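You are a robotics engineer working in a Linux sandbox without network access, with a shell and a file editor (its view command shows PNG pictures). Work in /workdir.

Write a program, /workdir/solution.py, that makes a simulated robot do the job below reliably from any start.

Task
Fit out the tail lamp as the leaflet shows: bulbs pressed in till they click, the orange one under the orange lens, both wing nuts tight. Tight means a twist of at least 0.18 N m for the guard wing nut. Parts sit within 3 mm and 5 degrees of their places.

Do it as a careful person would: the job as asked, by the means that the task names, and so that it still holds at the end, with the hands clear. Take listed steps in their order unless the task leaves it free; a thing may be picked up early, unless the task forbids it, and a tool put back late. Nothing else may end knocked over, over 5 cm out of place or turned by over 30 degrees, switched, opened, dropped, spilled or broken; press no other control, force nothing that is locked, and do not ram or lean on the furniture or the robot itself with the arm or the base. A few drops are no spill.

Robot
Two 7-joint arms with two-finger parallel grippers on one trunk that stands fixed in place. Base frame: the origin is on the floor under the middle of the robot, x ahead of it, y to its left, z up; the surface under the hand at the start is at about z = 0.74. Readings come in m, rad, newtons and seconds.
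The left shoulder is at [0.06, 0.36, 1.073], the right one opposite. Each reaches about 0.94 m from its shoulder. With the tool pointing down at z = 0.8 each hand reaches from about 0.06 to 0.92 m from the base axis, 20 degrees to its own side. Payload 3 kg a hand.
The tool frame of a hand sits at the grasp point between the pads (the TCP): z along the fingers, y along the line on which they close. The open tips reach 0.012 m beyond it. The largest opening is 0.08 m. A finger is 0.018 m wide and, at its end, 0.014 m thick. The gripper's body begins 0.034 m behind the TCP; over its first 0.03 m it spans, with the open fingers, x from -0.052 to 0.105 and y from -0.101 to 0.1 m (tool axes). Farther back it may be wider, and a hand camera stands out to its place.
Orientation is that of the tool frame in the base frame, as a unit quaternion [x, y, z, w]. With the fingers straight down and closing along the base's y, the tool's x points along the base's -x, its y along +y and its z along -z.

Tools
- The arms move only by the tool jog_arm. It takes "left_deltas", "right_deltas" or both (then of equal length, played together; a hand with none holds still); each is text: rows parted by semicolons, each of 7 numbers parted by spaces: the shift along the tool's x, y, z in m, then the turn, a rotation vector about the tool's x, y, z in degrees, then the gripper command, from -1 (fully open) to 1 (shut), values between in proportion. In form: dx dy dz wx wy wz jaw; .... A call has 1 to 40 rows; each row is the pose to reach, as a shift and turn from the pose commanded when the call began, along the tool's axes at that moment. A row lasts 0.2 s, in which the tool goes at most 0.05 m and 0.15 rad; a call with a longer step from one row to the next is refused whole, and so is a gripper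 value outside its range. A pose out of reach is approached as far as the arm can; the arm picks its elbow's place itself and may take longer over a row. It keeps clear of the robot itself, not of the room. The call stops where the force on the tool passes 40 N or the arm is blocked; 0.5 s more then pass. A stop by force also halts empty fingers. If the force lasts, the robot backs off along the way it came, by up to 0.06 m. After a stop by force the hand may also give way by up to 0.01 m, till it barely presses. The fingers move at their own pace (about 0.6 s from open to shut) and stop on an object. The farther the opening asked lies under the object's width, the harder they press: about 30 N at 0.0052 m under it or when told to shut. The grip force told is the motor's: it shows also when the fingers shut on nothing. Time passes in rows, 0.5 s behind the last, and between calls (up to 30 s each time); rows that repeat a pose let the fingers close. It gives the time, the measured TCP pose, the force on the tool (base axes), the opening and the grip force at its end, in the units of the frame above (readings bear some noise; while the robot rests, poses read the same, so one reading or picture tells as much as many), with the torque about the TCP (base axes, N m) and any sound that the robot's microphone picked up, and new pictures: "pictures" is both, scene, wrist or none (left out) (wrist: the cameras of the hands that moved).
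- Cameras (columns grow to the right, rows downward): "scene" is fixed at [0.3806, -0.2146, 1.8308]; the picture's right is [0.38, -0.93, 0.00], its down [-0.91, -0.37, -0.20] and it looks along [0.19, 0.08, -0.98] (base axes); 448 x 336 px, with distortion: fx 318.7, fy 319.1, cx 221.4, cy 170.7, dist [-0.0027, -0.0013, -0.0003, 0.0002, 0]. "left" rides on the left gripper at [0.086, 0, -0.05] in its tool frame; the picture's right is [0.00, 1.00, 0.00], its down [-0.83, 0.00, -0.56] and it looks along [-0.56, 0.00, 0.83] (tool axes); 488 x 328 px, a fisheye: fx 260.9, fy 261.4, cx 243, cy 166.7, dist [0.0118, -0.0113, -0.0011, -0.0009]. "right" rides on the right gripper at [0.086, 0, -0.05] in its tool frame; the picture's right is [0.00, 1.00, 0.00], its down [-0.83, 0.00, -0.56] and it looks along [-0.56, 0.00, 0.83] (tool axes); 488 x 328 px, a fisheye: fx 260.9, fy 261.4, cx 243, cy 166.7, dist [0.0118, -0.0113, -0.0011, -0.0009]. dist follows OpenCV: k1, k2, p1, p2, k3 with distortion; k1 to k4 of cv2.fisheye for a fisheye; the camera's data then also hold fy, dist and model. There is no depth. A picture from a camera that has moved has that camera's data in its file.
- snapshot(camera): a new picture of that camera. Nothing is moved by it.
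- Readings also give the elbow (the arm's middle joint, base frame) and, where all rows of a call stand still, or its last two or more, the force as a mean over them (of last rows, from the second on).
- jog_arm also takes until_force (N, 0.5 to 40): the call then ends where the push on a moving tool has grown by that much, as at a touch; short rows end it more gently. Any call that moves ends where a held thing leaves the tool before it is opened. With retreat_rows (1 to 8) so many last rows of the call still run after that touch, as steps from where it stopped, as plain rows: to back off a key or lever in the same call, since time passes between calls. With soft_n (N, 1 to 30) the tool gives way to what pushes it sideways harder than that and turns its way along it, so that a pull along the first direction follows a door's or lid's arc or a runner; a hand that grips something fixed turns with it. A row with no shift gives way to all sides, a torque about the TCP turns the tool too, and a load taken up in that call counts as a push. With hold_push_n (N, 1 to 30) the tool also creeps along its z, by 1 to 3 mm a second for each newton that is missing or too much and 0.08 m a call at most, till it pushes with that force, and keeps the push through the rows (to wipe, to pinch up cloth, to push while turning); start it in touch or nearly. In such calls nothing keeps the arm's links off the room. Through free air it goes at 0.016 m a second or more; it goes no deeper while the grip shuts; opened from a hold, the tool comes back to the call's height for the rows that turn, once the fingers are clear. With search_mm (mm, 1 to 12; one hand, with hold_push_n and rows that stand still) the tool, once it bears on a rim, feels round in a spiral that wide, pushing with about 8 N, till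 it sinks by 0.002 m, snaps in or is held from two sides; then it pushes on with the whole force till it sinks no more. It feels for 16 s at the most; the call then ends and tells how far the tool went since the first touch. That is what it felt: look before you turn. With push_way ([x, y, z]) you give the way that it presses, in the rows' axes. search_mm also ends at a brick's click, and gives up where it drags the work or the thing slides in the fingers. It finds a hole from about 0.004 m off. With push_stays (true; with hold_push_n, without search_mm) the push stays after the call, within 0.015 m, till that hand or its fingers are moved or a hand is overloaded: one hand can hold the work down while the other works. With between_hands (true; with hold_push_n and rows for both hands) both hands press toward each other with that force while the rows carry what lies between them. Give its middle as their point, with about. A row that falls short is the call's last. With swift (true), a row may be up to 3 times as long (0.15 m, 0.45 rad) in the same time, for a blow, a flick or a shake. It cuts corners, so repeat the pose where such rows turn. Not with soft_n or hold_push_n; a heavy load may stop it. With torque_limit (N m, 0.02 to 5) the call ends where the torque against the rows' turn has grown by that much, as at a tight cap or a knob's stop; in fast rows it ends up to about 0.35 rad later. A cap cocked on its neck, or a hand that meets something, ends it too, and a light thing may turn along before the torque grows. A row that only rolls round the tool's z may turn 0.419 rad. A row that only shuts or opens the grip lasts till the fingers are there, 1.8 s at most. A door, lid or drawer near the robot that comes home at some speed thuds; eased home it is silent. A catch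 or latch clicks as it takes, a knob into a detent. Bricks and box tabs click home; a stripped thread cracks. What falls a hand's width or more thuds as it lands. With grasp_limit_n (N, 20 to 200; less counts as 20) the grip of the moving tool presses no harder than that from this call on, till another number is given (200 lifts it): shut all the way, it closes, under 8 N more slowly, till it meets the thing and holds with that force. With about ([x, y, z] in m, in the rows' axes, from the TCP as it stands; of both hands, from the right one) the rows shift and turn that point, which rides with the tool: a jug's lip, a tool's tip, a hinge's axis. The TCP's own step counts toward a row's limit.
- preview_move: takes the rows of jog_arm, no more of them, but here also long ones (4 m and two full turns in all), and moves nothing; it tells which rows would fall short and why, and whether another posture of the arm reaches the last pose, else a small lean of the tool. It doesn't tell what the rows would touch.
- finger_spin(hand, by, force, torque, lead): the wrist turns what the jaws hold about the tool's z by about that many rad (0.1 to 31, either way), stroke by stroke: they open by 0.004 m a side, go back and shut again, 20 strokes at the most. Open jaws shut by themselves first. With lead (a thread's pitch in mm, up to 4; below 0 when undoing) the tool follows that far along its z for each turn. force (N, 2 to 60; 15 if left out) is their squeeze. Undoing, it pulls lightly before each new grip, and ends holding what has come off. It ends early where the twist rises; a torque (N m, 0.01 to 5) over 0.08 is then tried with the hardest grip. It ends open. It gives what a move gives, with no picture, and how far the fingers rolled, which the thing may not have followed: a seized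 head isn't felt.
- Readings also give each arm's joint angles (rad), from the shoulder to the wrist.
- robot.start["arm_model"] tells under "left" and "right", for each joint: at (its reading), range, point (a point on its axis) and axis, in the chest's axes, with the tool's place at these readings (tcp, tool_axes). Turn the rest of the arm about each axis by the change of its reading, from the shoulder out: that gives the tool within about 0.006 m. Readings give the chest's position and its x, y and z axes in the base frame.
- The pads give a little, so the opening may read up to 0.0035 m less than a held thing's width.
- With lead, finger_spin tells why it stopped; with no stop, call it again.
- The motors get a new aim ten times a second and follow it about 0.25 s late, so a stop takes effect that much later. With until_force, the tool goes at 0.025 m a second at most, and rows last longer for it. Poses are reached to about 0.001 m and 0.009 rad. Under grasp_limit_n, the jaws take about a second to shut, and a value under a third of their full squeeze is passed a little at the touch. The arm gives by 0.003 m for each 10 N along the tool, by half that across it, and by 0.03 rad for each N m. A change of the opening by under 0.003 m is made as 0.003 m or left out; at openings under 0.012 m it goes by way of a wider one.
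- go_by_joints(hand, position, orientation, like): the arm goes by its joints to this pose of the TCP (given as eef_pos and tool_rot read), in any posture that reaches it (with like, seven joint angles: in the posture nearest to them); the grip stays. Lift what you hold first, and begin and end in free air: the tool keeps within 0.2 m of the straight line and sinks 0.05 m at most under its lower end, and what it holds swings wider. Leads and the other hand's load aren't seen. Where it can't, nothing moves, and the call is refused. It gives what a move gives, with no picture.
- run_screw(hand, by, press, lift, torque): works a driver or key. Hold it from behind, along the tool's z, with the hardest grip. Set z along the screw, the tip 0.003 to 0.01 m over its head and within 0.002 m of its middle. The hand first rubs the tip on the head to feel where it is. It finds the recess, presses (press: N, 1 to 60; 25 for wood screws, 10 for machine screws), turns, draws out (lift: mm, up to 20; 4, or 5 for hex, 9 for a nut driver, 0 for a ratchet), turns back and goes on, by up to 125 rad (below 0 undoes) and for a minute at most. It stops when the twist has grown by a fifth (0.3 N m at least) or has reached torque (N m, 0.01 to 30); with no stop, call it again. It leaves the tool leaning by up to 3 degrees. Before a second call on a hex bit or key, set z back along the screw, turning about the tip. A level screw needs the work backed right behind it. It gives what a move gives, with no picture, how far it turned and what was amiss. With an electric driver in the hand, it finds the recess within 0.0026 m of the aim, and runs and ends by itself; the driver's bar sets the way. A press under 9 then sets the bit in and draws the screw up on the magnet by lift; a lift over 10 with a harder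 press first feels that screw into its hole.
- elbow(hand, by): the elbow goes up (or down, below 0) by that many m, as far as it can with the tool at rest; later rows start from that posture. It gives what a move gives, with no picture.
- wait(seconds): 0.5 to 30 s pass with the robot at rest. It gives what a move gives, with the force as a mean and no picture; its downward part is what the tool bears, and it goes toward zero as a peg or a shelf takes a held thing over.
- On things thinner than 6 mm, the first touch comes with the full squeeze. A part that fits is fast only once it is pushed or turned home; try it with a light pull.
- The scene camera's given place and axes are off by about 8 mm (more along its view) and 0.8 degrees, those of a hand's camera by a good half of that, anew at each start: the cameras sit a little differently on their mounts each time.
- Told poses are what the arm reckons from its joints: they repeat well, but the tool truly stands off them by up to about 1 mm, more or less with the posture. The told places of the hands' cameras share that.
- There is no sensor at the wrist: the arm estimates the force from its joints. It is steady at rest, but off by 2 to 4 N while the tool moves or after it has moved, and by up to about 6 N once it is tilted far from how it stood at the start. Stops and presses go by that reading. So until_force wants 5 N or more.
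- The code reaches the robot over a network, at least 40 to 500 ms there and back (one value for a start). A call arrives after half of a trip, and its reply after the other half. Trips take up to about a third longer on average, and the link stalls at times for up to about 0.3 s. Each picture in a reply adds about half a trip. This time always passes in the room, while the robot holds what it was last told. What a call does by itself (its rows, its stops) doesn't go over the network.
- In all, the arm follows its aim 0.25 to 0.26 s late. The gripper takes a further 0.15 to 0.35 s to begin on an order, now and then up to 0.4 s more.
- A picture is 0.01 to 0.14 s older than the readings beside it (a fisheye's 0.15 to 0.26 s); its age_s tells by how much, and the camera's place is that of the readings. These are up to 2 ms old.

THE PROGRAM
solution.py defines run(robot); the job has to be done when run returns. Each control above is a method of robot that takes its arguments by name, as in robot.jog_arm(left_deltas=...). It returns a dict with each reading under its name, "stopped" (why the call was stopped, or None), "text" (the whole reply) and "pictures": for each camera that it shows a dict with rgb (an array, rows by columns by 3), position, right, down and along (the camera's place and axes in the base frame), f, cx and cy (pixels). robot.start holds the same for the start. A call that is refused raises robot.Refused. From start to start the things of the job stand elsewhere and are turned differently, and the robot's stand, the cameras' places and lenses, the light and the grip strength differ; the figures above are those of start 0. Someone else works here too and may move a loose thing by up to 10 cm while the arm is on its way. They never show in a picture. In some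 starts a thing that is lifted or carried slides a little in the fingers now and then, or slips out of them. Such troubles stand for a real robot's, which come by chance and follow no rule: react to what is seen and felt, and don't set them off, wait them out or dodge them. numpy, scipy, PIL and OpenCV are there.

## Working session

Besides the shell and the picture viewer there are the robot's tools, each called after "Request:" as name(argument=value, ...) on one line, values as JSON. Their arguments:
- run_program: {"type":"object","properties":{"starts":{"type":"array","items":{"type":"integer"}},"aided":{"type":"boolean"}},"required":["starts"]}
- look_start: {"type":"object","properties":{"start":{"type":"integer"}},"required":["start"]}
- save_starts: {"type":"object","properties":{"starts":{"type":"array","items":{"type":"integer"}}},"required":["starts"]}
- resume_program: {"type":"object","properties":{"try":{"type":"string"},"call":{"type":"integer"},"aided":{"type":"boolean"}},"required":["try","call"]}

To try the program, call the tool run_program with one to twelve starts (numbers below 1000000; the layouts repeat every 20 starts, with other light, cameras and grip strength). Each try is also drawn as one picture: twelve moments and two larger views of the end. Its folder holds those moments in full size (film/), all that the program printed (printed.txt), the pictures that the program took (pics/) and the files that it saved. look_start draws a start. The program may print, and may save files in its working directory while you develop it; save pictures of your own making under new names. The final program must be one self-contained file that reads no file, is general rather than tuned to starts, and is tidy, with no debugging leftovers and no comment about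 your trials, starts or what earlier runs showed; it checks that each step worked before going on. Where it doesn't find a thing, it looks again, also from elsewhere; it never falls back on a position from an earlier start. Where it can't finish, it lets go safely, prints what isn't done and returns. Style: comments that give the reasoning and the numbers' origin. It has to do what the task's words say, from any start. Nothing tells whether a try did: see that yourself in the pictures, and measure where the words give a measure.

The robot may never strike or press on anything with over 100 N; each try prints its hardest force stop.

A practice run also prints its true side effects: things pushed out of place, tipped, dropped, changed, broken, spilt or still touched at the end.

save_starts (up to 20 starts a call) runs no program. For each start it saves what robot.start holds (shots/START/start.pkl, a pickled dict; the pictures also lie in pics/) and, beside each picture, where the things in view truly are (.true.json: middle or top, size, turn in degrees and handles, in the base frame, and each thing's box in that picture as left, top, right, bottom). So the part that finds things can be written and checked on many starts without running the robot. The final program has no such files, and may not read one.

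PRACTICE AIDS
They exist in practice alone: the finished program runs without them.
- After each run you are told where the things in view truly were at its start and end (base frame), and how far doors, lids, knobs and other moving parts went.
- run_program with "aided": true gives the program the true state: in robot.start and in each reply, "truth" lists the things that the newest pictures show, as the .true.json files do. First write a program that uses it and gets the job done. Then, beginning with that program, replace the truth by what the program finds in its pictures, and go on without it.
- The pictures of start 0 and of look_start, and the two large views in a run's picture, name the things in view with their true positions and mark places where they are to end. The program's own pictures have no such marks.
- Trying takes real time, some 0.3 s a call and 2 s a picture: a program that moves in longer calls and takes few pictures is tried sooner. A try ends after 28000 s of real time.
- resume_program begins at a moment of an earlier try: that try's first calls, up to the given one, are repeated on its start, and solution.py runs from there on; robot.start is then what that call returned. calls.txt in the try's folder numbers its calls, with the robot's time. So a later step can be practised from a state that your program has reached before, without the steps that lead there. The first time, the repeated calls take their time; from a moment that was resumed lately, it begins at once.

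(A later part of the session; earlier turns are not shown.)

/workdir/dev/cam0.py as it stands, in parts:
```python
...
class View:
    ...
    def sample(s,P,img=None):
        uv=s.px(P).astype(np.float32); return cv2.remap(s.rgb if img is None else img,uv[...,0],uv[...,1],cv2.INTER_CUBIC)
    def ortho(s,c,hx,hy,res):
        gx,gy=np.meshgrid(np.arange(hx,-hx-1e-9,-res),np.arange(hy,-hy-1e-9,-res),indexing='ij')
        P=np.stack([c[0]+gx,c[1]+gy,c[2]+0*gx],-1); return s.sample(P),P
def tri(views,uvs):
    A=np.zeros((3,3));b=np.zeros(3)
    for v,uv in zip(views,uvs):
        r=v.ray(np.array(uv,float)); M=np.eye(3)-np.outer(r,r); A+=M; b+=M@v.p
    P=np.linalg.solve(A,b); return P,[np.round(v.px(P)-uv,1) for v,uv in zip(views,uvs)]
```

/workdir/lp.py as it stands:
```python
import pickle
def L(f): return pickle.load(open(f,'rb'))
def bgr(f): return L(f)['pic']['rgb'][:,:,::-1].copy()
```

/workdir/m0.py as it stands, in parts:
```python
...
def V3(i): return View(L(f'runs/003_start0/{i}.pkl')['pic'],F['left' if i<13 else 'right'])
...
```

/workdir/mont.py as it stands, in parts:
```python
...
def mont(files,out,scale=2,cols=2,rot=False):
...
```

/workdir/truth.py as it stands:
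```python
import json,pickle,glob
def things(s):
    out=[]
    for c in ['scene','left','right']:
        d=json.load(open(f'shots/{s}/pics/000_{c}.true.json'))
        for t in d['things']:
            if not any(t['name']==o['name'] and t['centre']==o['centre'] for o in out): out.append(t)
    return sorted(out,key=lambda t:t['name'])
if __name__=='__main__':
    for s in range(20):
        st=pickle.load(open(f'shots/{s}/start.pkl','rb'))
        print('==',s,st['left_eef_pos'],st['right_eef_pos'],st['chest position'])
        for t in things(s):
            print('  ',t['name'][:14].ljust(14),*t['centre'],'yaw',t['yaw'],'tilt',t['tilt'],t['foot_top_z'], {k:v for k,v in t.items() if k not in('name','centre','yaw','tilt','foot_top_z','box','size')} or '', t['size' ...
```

View /workdir/v/m.png

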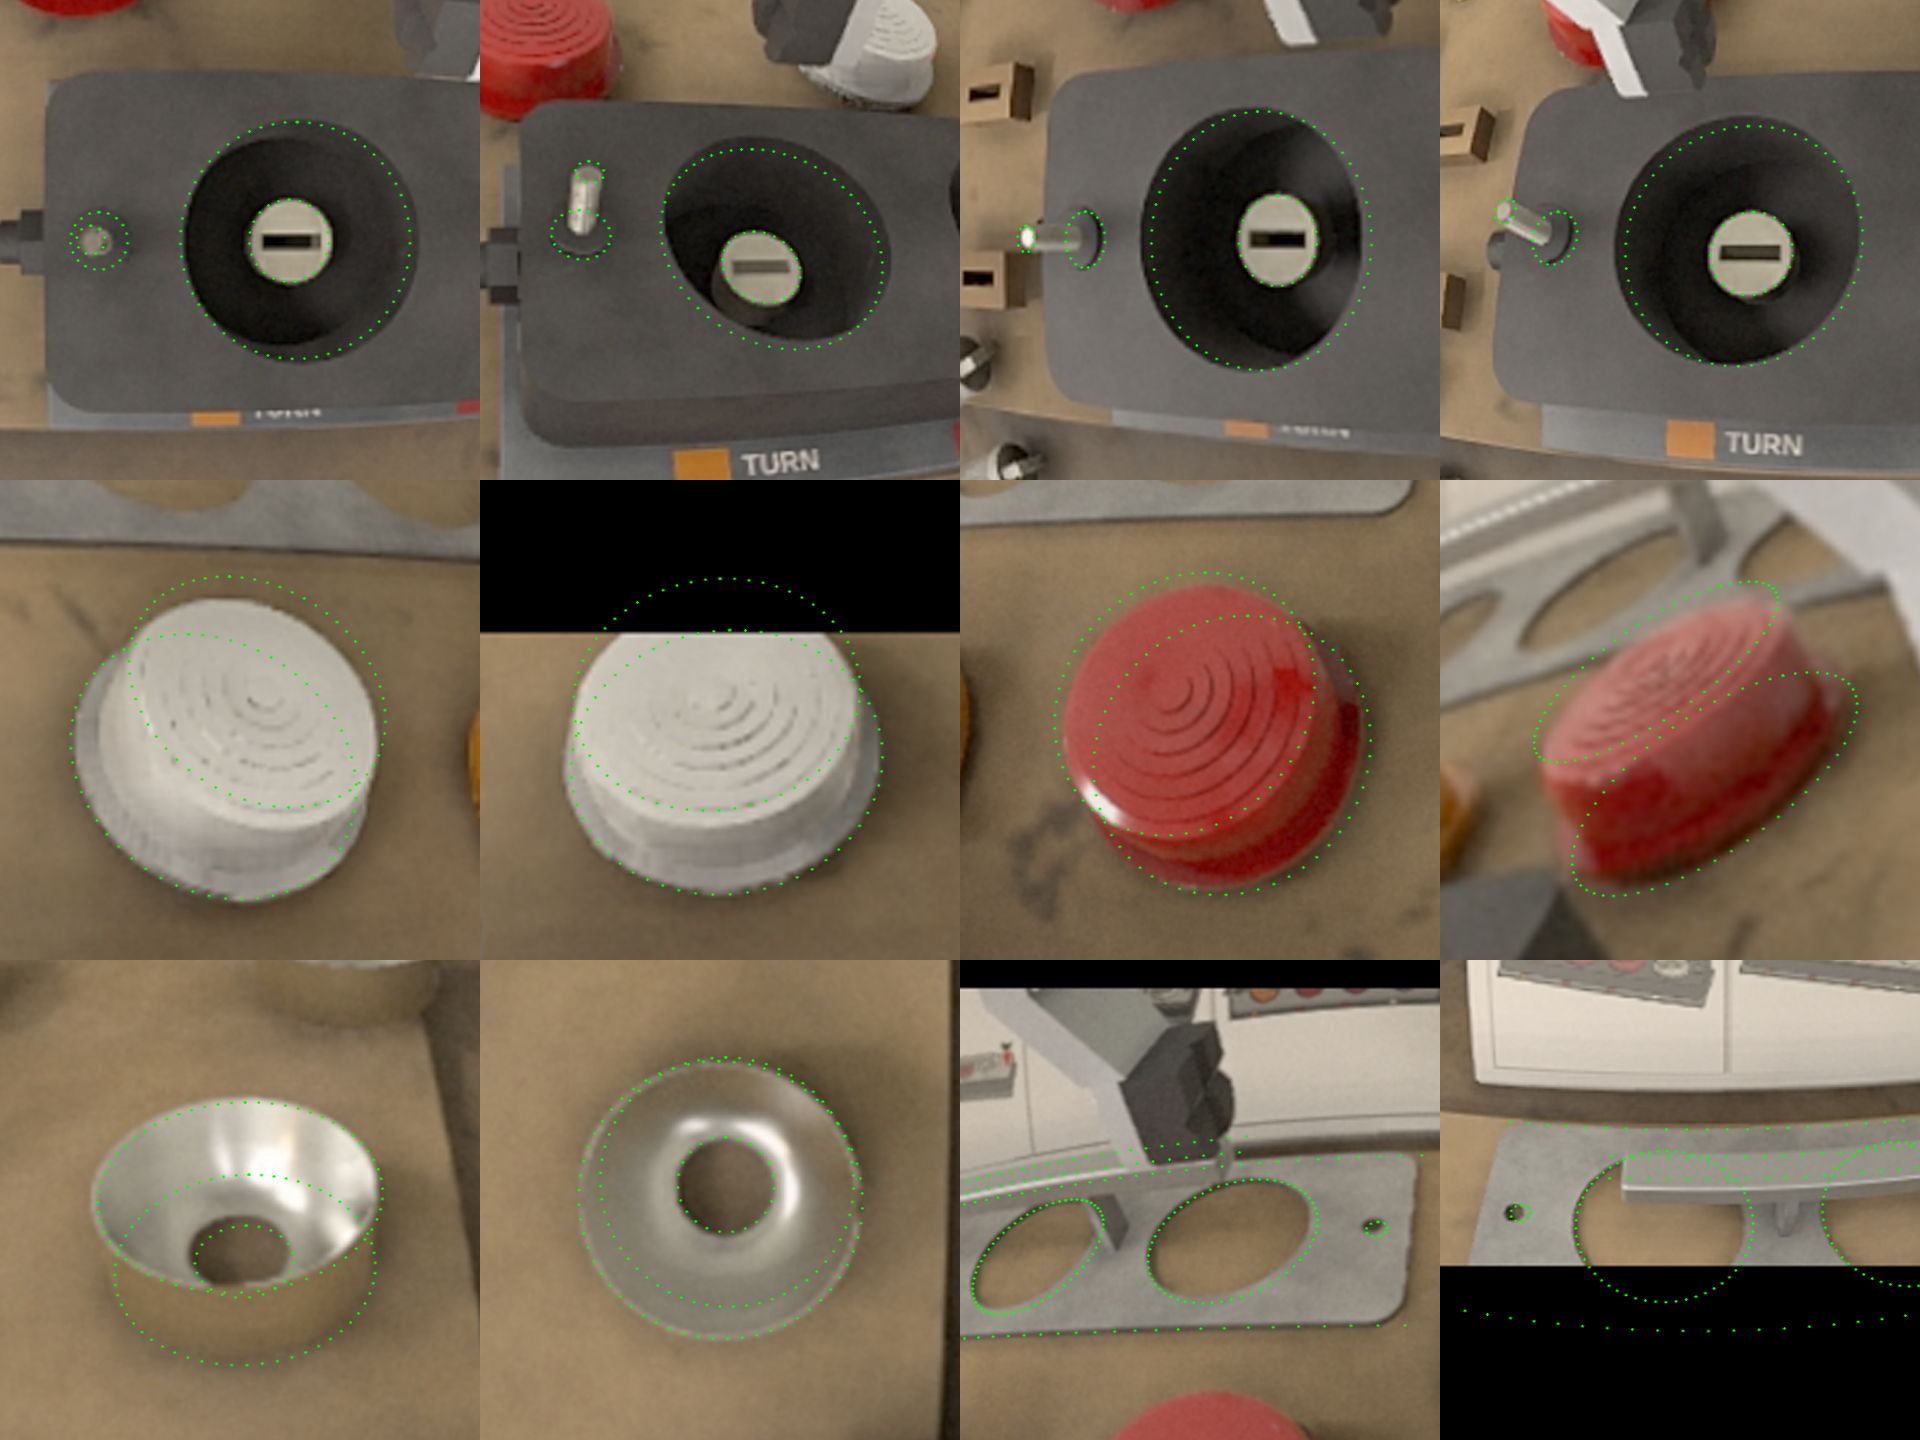

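```bash
cd /workdir; cat > m1.py <<'E'
from m0 import *
def plane(v,c,ex,ey,hx,hy,res=0.0001,grid=0.005):
    gx,gy=np.meshgrid(np.arange(-hx,hx+1e-9,res),np.arange(-hy,hy+1e-9,res))
    P=np.array(c)+gx[...,None]*np.array(ex)+gy[...,None]*np.array(ey)
    im=v.sample(P)[:,:,::-1]; im=np.clip((im/255.)**0.7*255,0,255).astype(np.uint8).copy()
    for x in np.arange(-int(hx/grid+1e-6),int(hx/grid+1e-6)+1)*grid:
        for y in np.arange(-int(hy/grid+1e-6),int(hy/grid+1e-6)+1)*grid:
            cv2.circle(im,(int(round((x+hx)/res)),int(round((y+hy)/res))),2 if abs(x)>1e-9 and abs(y)>1e-9 else 3,(0,255,0) if abs(x)>1e-9 and abs(y)>1e-9 else (0,0,255),-1)
    return im
def dirs(a): a=np.radians(a); return [np.cos(a),np.sin(a),0],[np.sin(a),-np.cos(a),0]
if __name__=='__main__':
    ims=[plane(V3(8),[0.519,0.232,0.75],*dirs(114),0.03,0.02),plane(V3(8),[0.557,0.239,0.762],*dirs(116),0.03,0.02),plane(V3(9),[0.624,0.402,0.75],*dirs(178),0.03,0.02)]
    ims+=[plane(V3(9),[0.686,0.269,0.759],*dirs(113),0.03,0.02),plane(V3(9),[0.732,0.249,0.759],*dirs(8),0.03,0.02),plane(V3(10),[0.686,0.269,0.759],*dirs(113),0.03,0.02)]
    ims+=[plane(V3(9),[0.718,0.26,0.752],*dirs(90),0.06,0.04,0.0002,0.01),plane(V3(12),[0.82,0.054,0.76],[1,0,0],[0,0,-1],0.06,0.04,0.0002,0.01),plane(V3(14),[0.82,-0.114,0.77],[1,0,0],[0,0,-1],0.06,0.04,0.0002,0.01)]
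    mont(ims,'v/m.png',1,3)
    # leaflet corners in the rotated 2x montage (scaled by 1916/1952)
    k=1952/1916
    def uv(x,y,col,row): return np.array([487,327])-(np.array([x*k-976*col,y*k-656*row])-0.5)/2
    print(tri([V3(0),V3(1),V3(2),V3(4)],[uv(344,582,0,0),uv(1174,567,1,0),uv(175,1201,0,1),uv(150,1757,0,2)]))
    print(tri([V3(0),V3(1),V3(2),V3(4)],[uv(877,536,0,0),uv(1742,561,1,0),uv(744,1213,0,1),uv(853,1753,0,2)]))
    print(tri([V3(0),V3(1),V3(2),V3(3)],[uv(333,130,0,0),uv(1157,146,1,0),uv(161,794,0,1),uv(1114,782,1,1)]))
E
python3 m1.py
```

```text
(array([0.88666645, 0.17805511, 0.74784263]), [array([-0.3, -1.6]), array([1.4, 1.1]), array([-0.8,  0.3]), array([-0.4,  0.1])])
(array([ 0.8885892 , -0.24298775,  0.74189899]), [array([ 0.1, -0.7]), array([ 0.4, -0.2]), array([-0.5,  0.6]), array([-0. ,  0.5])])
(array([1.03325854, 0.17683903, 1.00639449]), [array([-0.1, -1.8]), array([0.2, 1.3]), array([-0.3,  0.4]), array([ 0.3, -0.1])])
```

View /workdir/v/m.png

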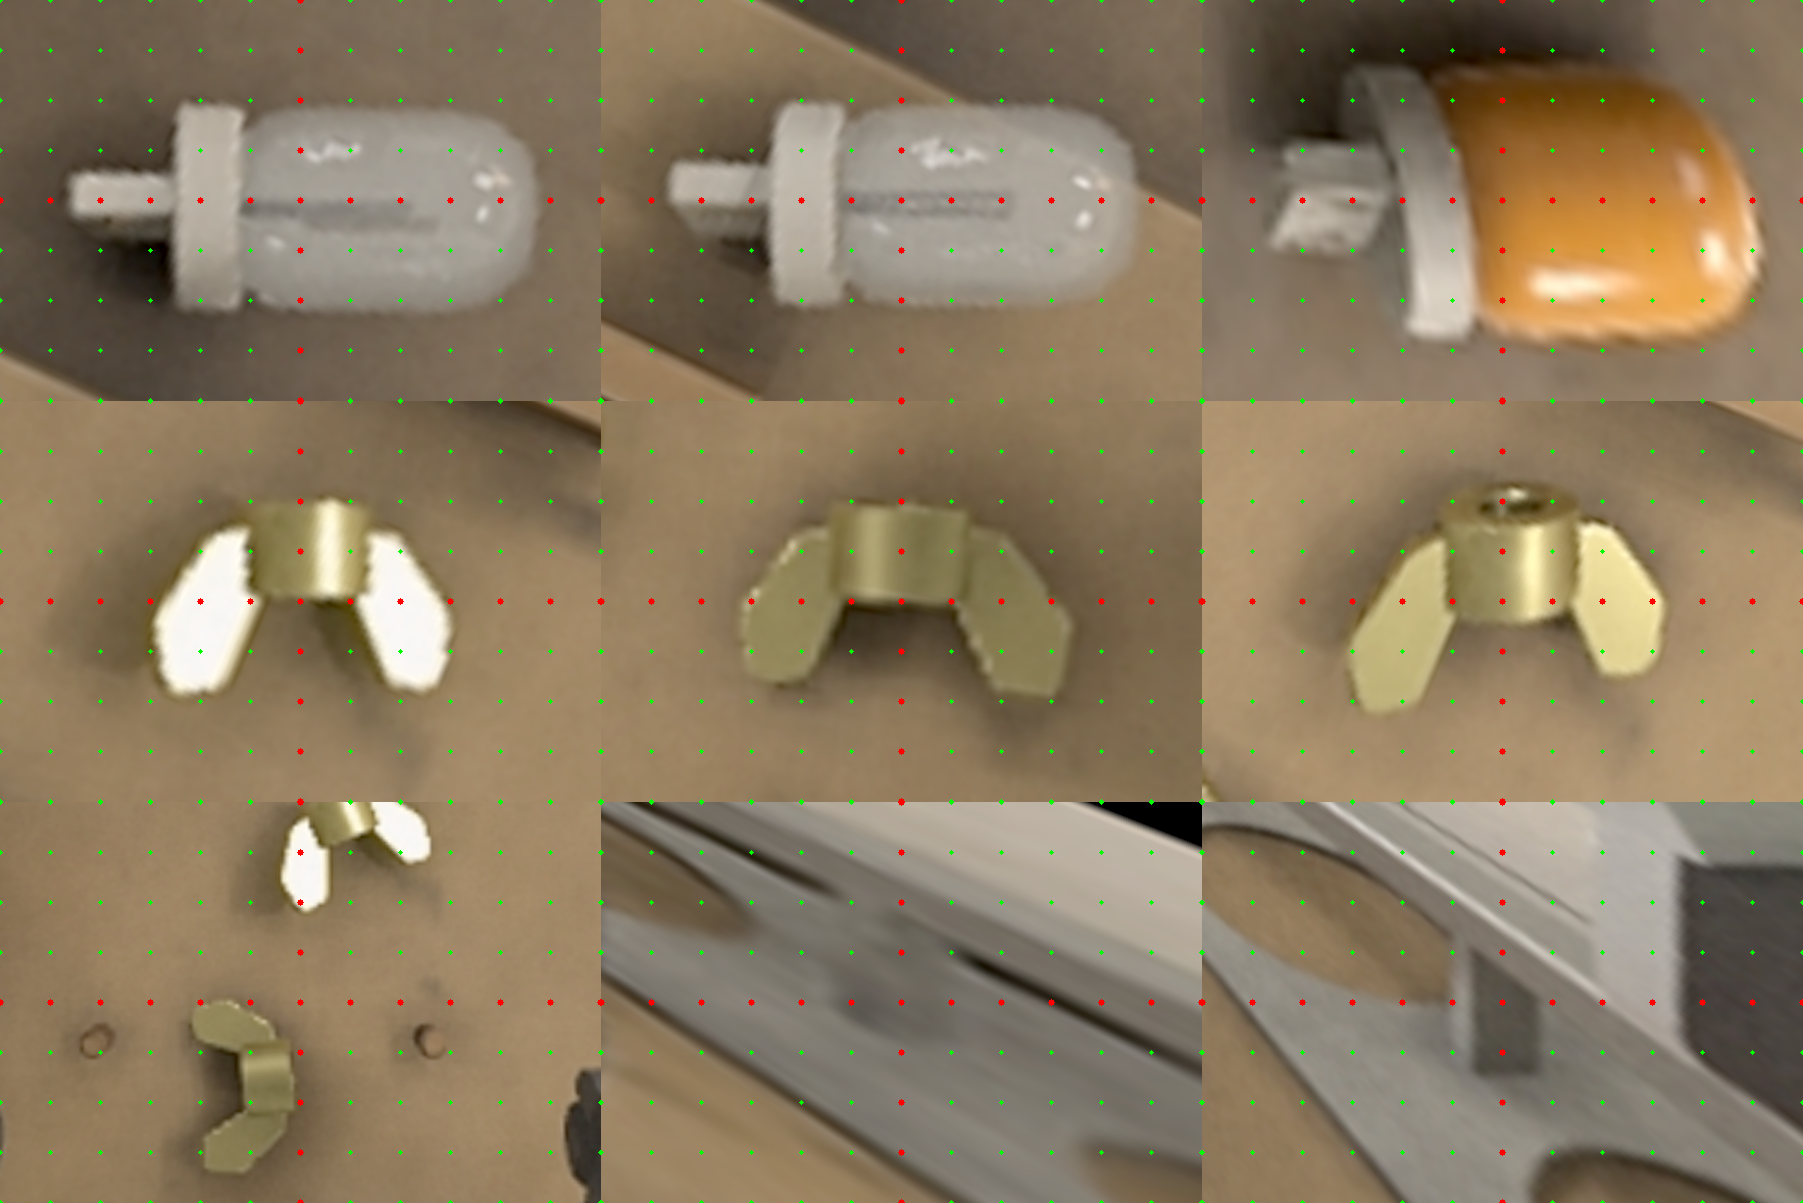

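```bash
cd /workdir; cat > dev/base1.py <<'E'
import numpy as np, cv2, pickle, os
from scipy.spatial.transform import Rotation as Rot
DOWN=np.diag([-1.,1.,-1.]); Z=np.array([0,0,1.])
def rz(d): return Rot.from_euler('z',d,degrees=True).as_matrix()
def ry(d): return Rot.from_euler('y',d,degrees=True).as_matrix()
def rx(d): return Rot.from_euler('x',d,degrees=True).as_matrix()
def frame(x,z):
    x=np.array(x,float);z=np.array(z,float); return np.column_stack([x,np.cross(z,x),z])
def jaw(w): return float(np.clip(1-w/0.04,-1,1))
class Arm:
    def __init__(s,bot,h): s.b=bot; s.h=h; s.jaw=-1; s.side=1 if h=='left' else -1
    def get(s,k): return s.b.last[s.h+'_'+k]
    @property
    def p(s): return np.array(s.get('eef_pos'))
    @property
    def R(s): return Rot.from_quat(s.get('tool_rot')).as_matrix()
    def split(s,p,R):
        ax=np.cross(-Z,R[:,2]); n=np.linalg.norm(ax); sw=ax/max(n,1e-9)*np.arctan2(n,-R[2,2])
        M=Rot.from_rotvec(-sw).as_matrix()@R@DOWN.T; yaw=np.degrees(np.arctan2(M[1,0],M[0,0]))
        mid=np.degrees(np.arctan2(p[1]-0.36*s.side,p[0]-0.06))-45*s.side
        return sw,(yaw-mid+180)%360-180+mid
    def rows(s,poses,jaws=None):
        p0,R0=s.p,s.R
        return ';'.join(' '.join(f'{v:.5f}' for v in [*(R0.T@(p-p0)),*Rot.from_matrix(R0.T@R).as_rotvec(degrees=True),s.jaw]) for p,R in poses)
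    def jog(s,rows,**kw):
        s.b.last=s.b.r.jog_arm(**{s.h+'_deltas':rows},**kw)
        if s.b.last['stopped']: print(s.h,'stopped:',s.b.last['stopped'])
        s.note(); return s.b.last
    def note(s):
        for l in s.b.last['text'].split('\n'):
            k=l.split(':')[0]
            if k not in s.b.last and 'joints allow' not in l and l.strip(): print('   NOTE',l)
    def move(s,p,R=None,w=None,step=0.04,astep=0.13,hold=0,**kw):
        if w is not None: s.jaw=jaw(w)
        p=np.array(p,float); R=s.R if R is None else R
        while True:
            p0=s.p; (s0,y0),(s1,y1)=s.split(p0,s.R),s.split(p,R)
            n=int(max(1,np.ceil(np.linalg.norm(p-p0)/step),np.ceil((np.linalg.norm(s1-s0)+np.radians(abs(y1-y0)))/astep)))
            m=min(n,40-hold,int(170/max(abs(y1-y0)+np.degrees(np.linalg.norm(s1-s0)),1e-6)*n))
            fr=[(i+1)/n for i in range(m)]; fr+=[fr[-1]]*hold
            s.jog(s.rows([(p0+(p-p0)*f,Rot.from_rotvec(s0+(s1-s0)*f).as_matrix()@rz(y0+(y1-y0)*f)@DOWN) for f in fr]),**kw)
            if m==n or s.b.last['stopped']: return s.b.last
    def err(s,p,R): return np.round(1000*(s.p-p),1),np.round(Rot.from_matrix(s.R@R.T).as_rotvec(degrees=True),2)
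    def settle(s,p,R,tol=0.0003):
        for i in range(5):
            e=np.array(p)-s.p; w=Rot.from_matrix(R@s.R.T).as_rotvec()
            if np.linalg.norm(e)<tol and np.linalg.norm(w)<0.005: break
            s.jog(s.rows([(s.p+0.6*e,Rot.from_rotvec(0.6*w).as_matrix()@s.R)]*2))
        print('   settle',i,*s.err(p,R))
    def grip(s,w,**kw):
        s.jaw=jaw(w); s.jog(f'0 0 0 0 0 0 {s.jaw}',**kw); print(s.h,'grip',s.get('gripper_width'),s.get('finger_force'),s.get('contact_force'))
    def state(s,t=''): print(t,s.h,s.get('eef_pos'),'F',s.get('contact_force'),'T',s.get('wrist_torque'),'w',s.get('gripper_width'),s.get('finger_force'),'j7',s.get('joint angles')[6])
class Bot:
    def __init__(s,robot):
        s.r=robot; s.last=robot.start; s.n=0; s.L=Arm(s,'left'); s.Rt=Arm(s,'right')
    def snap(s,c,name=None):
        r=s.r.snapshot(camera=c); pic=r['pictures'][c]
        pickle.dump(dict(pic=pic,last={k:v for k,v in s.last.items() if k!='pictures'},truth=r.get('truth')),open(f'{name or s.n}.pkl','wb')); s.n+=1
        s.truth=r.get('truth')
        return pic
    def tell(s,key):
        for t in s.truth or []:
            if key in t['name']: print('   TRUE',t['name'],t['centre'],t['yaw'],t['tilt'])
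CAMP=np.array([0.086,0,-0.05]); CAMA=np.array([-0.5625,0,0.8268])
def view(target,dist,R):
    return np.array(target)-R@(CAMP+CAMA*dist),R
E
cat dev/base1.py > solution.py; cat >> solution.py <<'E'
def run(robot):
    b=Bot(robot); L,R=b.L,b.Rt
    # settling
    p=np.array([0.55,-0.2,0.95]); R.move(p,DOWN); print(R.err(p,DOWN))
    for i in range(3): R.jog('0 0 0 0 0 0 -1;0 0 0 0 0 0 -1'); print('zero',R.err(p,DOWN))
    for i in range(6): R.jog('0.0003 0 0 0 0 0 -1;0.0003 0 0 0 0 0 -1'); print('x-0.3',R.err(p,DOWN))
    for i in range(6): R.jog('-0.0003 0 0 0 0 0 -1;-0.0003 0 0 0 0 0 -1'); print('x+0.3',R.err(p,DOWN))
    R.settle(p,DOWN)
    c=np.array([0.519,0.232,0.75]); a=np.array([np.cos(np.radians(114)),np.sin(np.radians(114)),0])
    G=frame(-a,-Z); g=c-a*0.006+Z*0.004
    L.move(g+Z*0.06,G,w=0.04); L.settle(g+Z*0.06,G); L.state(); b.snap('left')
    L.move(g,G,step=0.015); L.state(); b.snap('left')
    L.grip(0,grasp_limit_n=25)
    L.move(g+Z*0.15,G); L.state(); b.snap('left'); b.tell('bulb')
    C=np.array([0.5,0.0,1.0]); s=np.sqrt(.5)
    RL=frame([0,s,-s],[0,-s,-s]); RR=frame([0,-s,-s],[0,s,-s])
    L.move(C,RL); L.settle(C,RL); b.snap('left'); b.tell('bulb')
    q=C+RL[:,2]*0.004-RR[:,2]*0.0225
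    R.move(q-RR[:,2]*0.05,RR,w=0.036); R.settle(q-RR[:,2]*0.05,RR); b.snap('right')
    R.move(q,RR,step=0.005,until_force=8); R.state(); R.settle(q,RR); b.snap('right'); b.snap('left')
    R.grip(0,grasp_limit_n=40); L.state(); b.snap('right'); b.snap('left'); b.tell('bulb')
    L.grip(0.05); R.state(); b.snap('left'); b.tell('bulb')
    L.move(C-RL[:,2]*0.04,RL); b.snap('right')
    # look at the blade end-on
    tip=q+RR[:,2]*0.0395
    for ang in (0,20):
        Rv=rx(ang)@RL
        L.move(*view(tip,0.075,Rv),w=0.08,hold=2); b.snap('left'); L.state()
E
```

```text
(no output)
```

Request:
run_program(starts=[0], aided=true)

```text
start 0: the program ran to its end; ended at 76 s after 66 calls; force stops 1, the hardest at 48 N; side effects: none; picture: runs/005_start0/film.png
truly, at the start (base frame, m): lamp guard middle [0.82, -0.03, 0.771], turned -90.0 degrees; reflector bowl middle [0.64, -0.378, 0.763], turned 157.0 degrees; orange lens middle [0.703, -0.076, 0.767], turned -7.0 degrees; reflector bowl middle [0.543, -0.421, 0.761], turned -39.0 degrees; red lens middle [0.703, 0.155, 0.767], turned 168.0 degrees; reflector bowl middle [0.759, -0.262, 0.763], turned 90.0 degrees; red lens middle [0.715, -0.18, 0.767], turned -90.0 degrees; reflector bowl middle [0.764, -0.407, 0.763], turned 115.0 degrees; white lens middle [0.715, 0.02, 0.767], turned -90.0 degrees; orange bulb middle [0.624, 0.402, 0.75], turned 88.0 degrees; clear bulb middle [0.496, 0.086, 0.75], turned -85.0 degrees; clear bulb middle [0.557, 0.239, 0.762], turned -154.0 degrees; clear bulb middle [0.519, 0.232, 0.75], turned 114.0 degrees; guard wing nut middle [0.686, 0.269, 0.759], turned 113.0 degrees; guard wing nut middle [0.732, 0.249, 0.759], turned 8.0 degrees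; tail lamp housing middle [0.599, -0.024, 0.782], turned -90.0 degrees
truly, at the end (base frame, m): lamp guard middle [0.82, -0.03, 0.771], turned -90.0 degrees; reflector bowl middle [0.64, -0.378, 0.763], turned 157.0 degrees; orange lens middle [0.703, -0.076, 0.767], turned -7.0 degrees; reflector bowl middle [0.543, -0.421, 0.761], turned -39.0 degrees; red lens middle [0.703, 0.155, 0.767], turned 168.0 degrees; reflector bowl middle [0.759, -0.262, 0.763], turned 90.0 degrees; red lens middle [0.715, -0.18, 0.767], turned -90.0 degrees; reflector bowl middle [0.764, -0.407, 0.763], turned 115.0 degrees; white lens middle [0.715, 0.02, 0.767], turned -90.0 degrees; orange bulb middle [0.624, 0.402, 0.75], turned 88.0 degrees; clear bulb middle [0.496, 0.086, 0.75], turned -85.0 degrees; clear bulb middle [0.551, 0.236, 0.762], turned -154.0 degrees; clear bulb middle [0.519, 0.232, 0.75], turned 114.0 degrees; guard wing nut middle [0.686, 0.269, 0.759], turned 113.0 degrees; guard wing nut middle [0.732, 0.249, 0.759], turned 8.0 degrees; tail lamp housing middle [0.599, -0.024, 0.782], turned -90.0 degrees
7, -0.8, -0.4]), array([ 0.  , -0.11,  0.  ]))
x+0.3 (array([-1.7, -0.8, -0.4]), array([ 0.  , -0.11,  0.  ]))
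x+0.3 (array([-1.7, -0.8, -0.4]), array([ 0.  , -0.11,  0.  ]))
x+0.3 (array([-1.7, -0.8, -0.4]), array([ 0.  , -0.11,  0.  ]))
x+0.3 (array([-1.7, -0.8, -0.4]), array([ 0.  , -0.11,  0.  ]))
x+0.3 (array([-0.5, -0.4, -0.5]), array([ 0.  , -0.11,  0.  ]))
x+0.3 (array([-0.5, -0.4, -0.4]), array([ 0.  , -0.11,  0.  ]))
   settle 4 [ 0.1 -0.1  0.3] [ 0.   -0.11  0.  ]
   settle 4 [ 0.2 -0.1 -0.2] [ 0.03  0.25 -0.01]
 left [0.5216, 0.2264, 0.8138] F [0.8, 0.4, -0.9] T [-0.04, 0.1, -0.1] w 0.04 0.0 j7 2.007
left stopped: stopped in row 4 (left hand): the force on the tool passed its limit at 48 N (the readings are from after the stop); the commanded pose is now the measured one
 left [0.525, 0.2284, 0.7824] F [-1.2, -0.3, 4.3] T [0.14, -0.15, -0.05] w 0.04 0.0 j7 1.874
left grip 0.0 0.1 [-0.1, -0.9, -0.5]
 left [0.5219, 0.227, 0.9038] F [0.5, -0.8, -0.7] T [0.06, 0.15, 0.07] w 0.0 0.0 j7 2.068
   TRUE orange bulb [0.624, 0.402, 0.75] 88.0 90
   TRUE clear bulb [0.496, 0.086, 0.75] -85.0 90
   TRUE clear bulb [0.551, 0.236, 0.762] -154.0 90
   TRUE clear bulb [0.519, 0.232, 0.75] 114.0 90
   settle 4 [-0.5 -0.1 -0.3] [ 0.21 -0.4   0.52]
   TRUE orange bulb [0.624, 0.402, 0.75] 88.0 90
   TRUE clear bulb [0.496, 0.086, 0.75] -85.0 90
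   TRUE clear bulb [0.551, 0.236, 0.762] -154.0 90
   TRUE clear bulb [0.519, 0.232, 0.75] 114.0 90
   settle 4 [ 0.1 -0.4 -0.5] [ 0.   -0.07 -0.03]
 right [0.4999, -0.0179, 1.0135] F [-2.1, 0.0, 1.1] T [0.0, -0.34, -0.16] w 0.036 0.1 j7 -1.925
   settle 4 [-0.1 -0.2  0.2] [-0.36  0.07  0.03]
right grip 0.0 22.6 [-1.1, 0.9, -0.2]
 left [0.4996, -0.0001, 0.9997] F [-0.6, 0.8, -0.5] T [-0.12, -0.03, 0.14] w 0.0 0.1 j7 -1.953
   TRUE orange bulb [0.624, 0.402, 0.75] 88.0 90
   TRUE clear bulb [0.496, 0.086, 0.75] -85.0 90
   TRUE clear bulb [0.551, 0.236, 0.762] -154.0 90
   TRUE clear bulb [0.519, 0.232, 0.75] 114.0 90
left grip 0.05 0.1 [-0.6, 0.8, -0.5]
 right [0.5002, -0.0188, 1.0124] F [-1.1, 0.8, -0.2] T [-0.04, -0.2, 0.02] w 0.0 22.5 j7 -1.92
   TRUE orange bulb [0.624, 0.402, 0.75] 88.0 90
   TRUE clear bulb [0.496, 0.086, 0.75] -85.0 90
   TRUE clear bulb [0.551, 0.236, 0.762] -154.0 90
   TRUE clear bulb [0.519, 0.232, 0.75] 114.0 90
 left [0.5, -0.0134, 1.025] F [0.0, 1.0, -0.4] T [0.07, -0.01, 0.03] w 0.08 0.1 j7 -1.874
 left [0.5054, -0.0156, 1.0233] F [-1.0, 26.4, 13.4] T [-2.02, 0.2, -0.31] w 0.08 0.0 j7 -1.436
```

```bash
cd /workdir; head -16 runs/005_start0/printed.txt; python3 -c "
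from lp import *; from mont import mont
mont([bgr(f'runs/005_start0/{i}.pkl') for i in (0,1,5,6,11,12)],'v/m.png',1.3,3,True)"
```

```text
(array([-0.7, -0.5, -0.3]), array([0.  , 0.11, 0.  ]))
zero (array([-0.7, -0.4, -0.4]), array([ 0.  , -0.11,  0.  ]))
zero (array([-0.7, -0.4, -0.4]), array([ 0.  , -0.11,  0.  ]))
zero (array([-0.7, -0.4, -0.4]), array([ 0.  , -0.11,  0.  ]))
x-0.3 (array([-0.7, -0.4, -0.4]), array([ 0.  , -0.11,  0.  ]))
x-0.3 (array([-0.7, -0.4, -0.4]), array([ 0.  , -0.11,  0.  ]))
x-0.3 (array([-1.8, -0.8, -0.4]), array([ 0.  , -0.11,  0.  ]))
x-0.3 (array([-1.7, -0.8, -0.4]), array([ 0.  , -0.11,  0.  ]))
x-0.3 (array([-1.7, -0.8, -0.4]), array([ 0.  , -0.11,  0.  ]))
x-0.3 (array([-1.7, -0.8, -0.4]), array([ 0.  , -0.11,  0.  ]))
x+0.3 (array([-1.7, -0.8, -0.4]), array([ 0.  , -0.11,  0.  ]))
x+0.3 (array([-1.7, -0.8, -0.4]), array([ 0.  , -0.11,  0.  ]))
x+0.3 (array([-1.7, -0.8, -0.4]), array([ 0.  , -0.11,  0.  ]))
x+0.3 (array([-1.7, -0.8, -0.4]), array([ 0.  , -0.11,  0.  ]))
x+0.3 (array([-0.5, -0.4, -0.5]), array([ 0.  , -0.11,  0.  ]))
x+0.3 (array([-0.5, -0.4, -0.4]), array([ 0.  , -0.11,  0.  ]))
```

View /workdir/v/m.png

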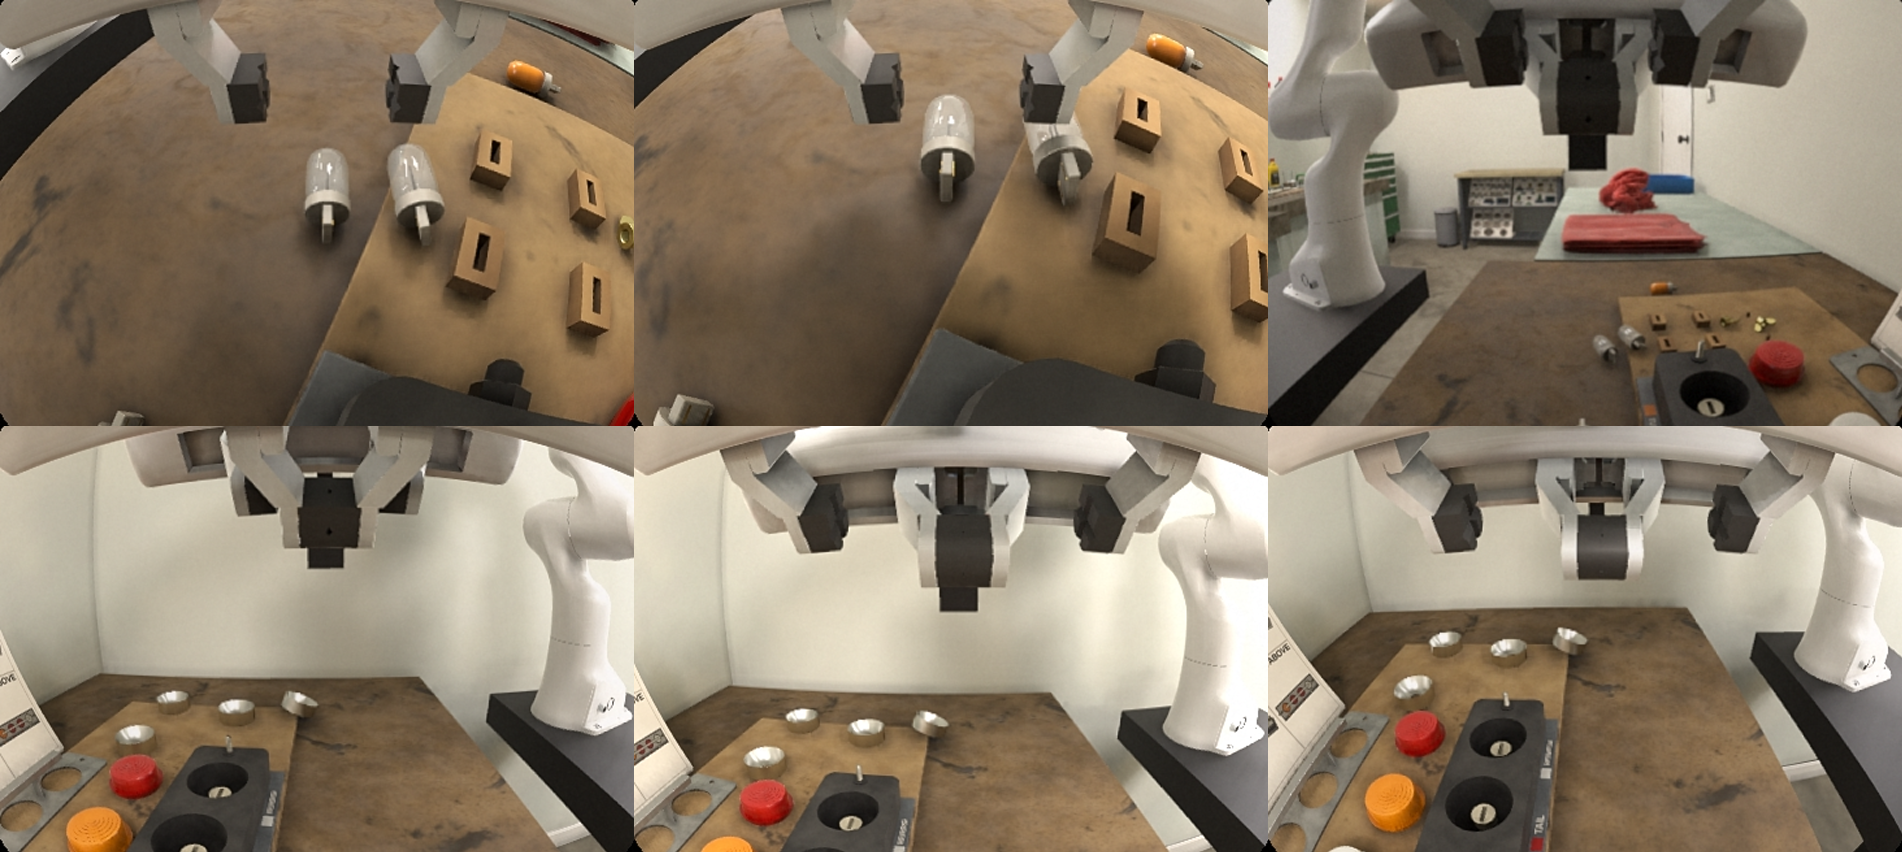

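```bash
cd /workdir; cat > m2.py <<'E'
from m0 import *
from truth import things
ims=[]
for s in range(20):
    st=L(f'shots/{s}/start.pkl'); v=View(st['pictures']['left'])
    h=[t for t in things(s) if 'hous' in t['name']][0]['centre']
    im,P=v.ortho([h[0]+0.05,h[1]+0.27,0.757],0.21,0.17,0.00088)
    im=im[:,:,::-1].copy(); cv2.putText(im,str(s),(5,25),0,0.8,(0,255,255),2); ims.append(im)
mont(ims,'v/m.png',1,5)
E
python3 m2.py
```

```text
(no output)
```

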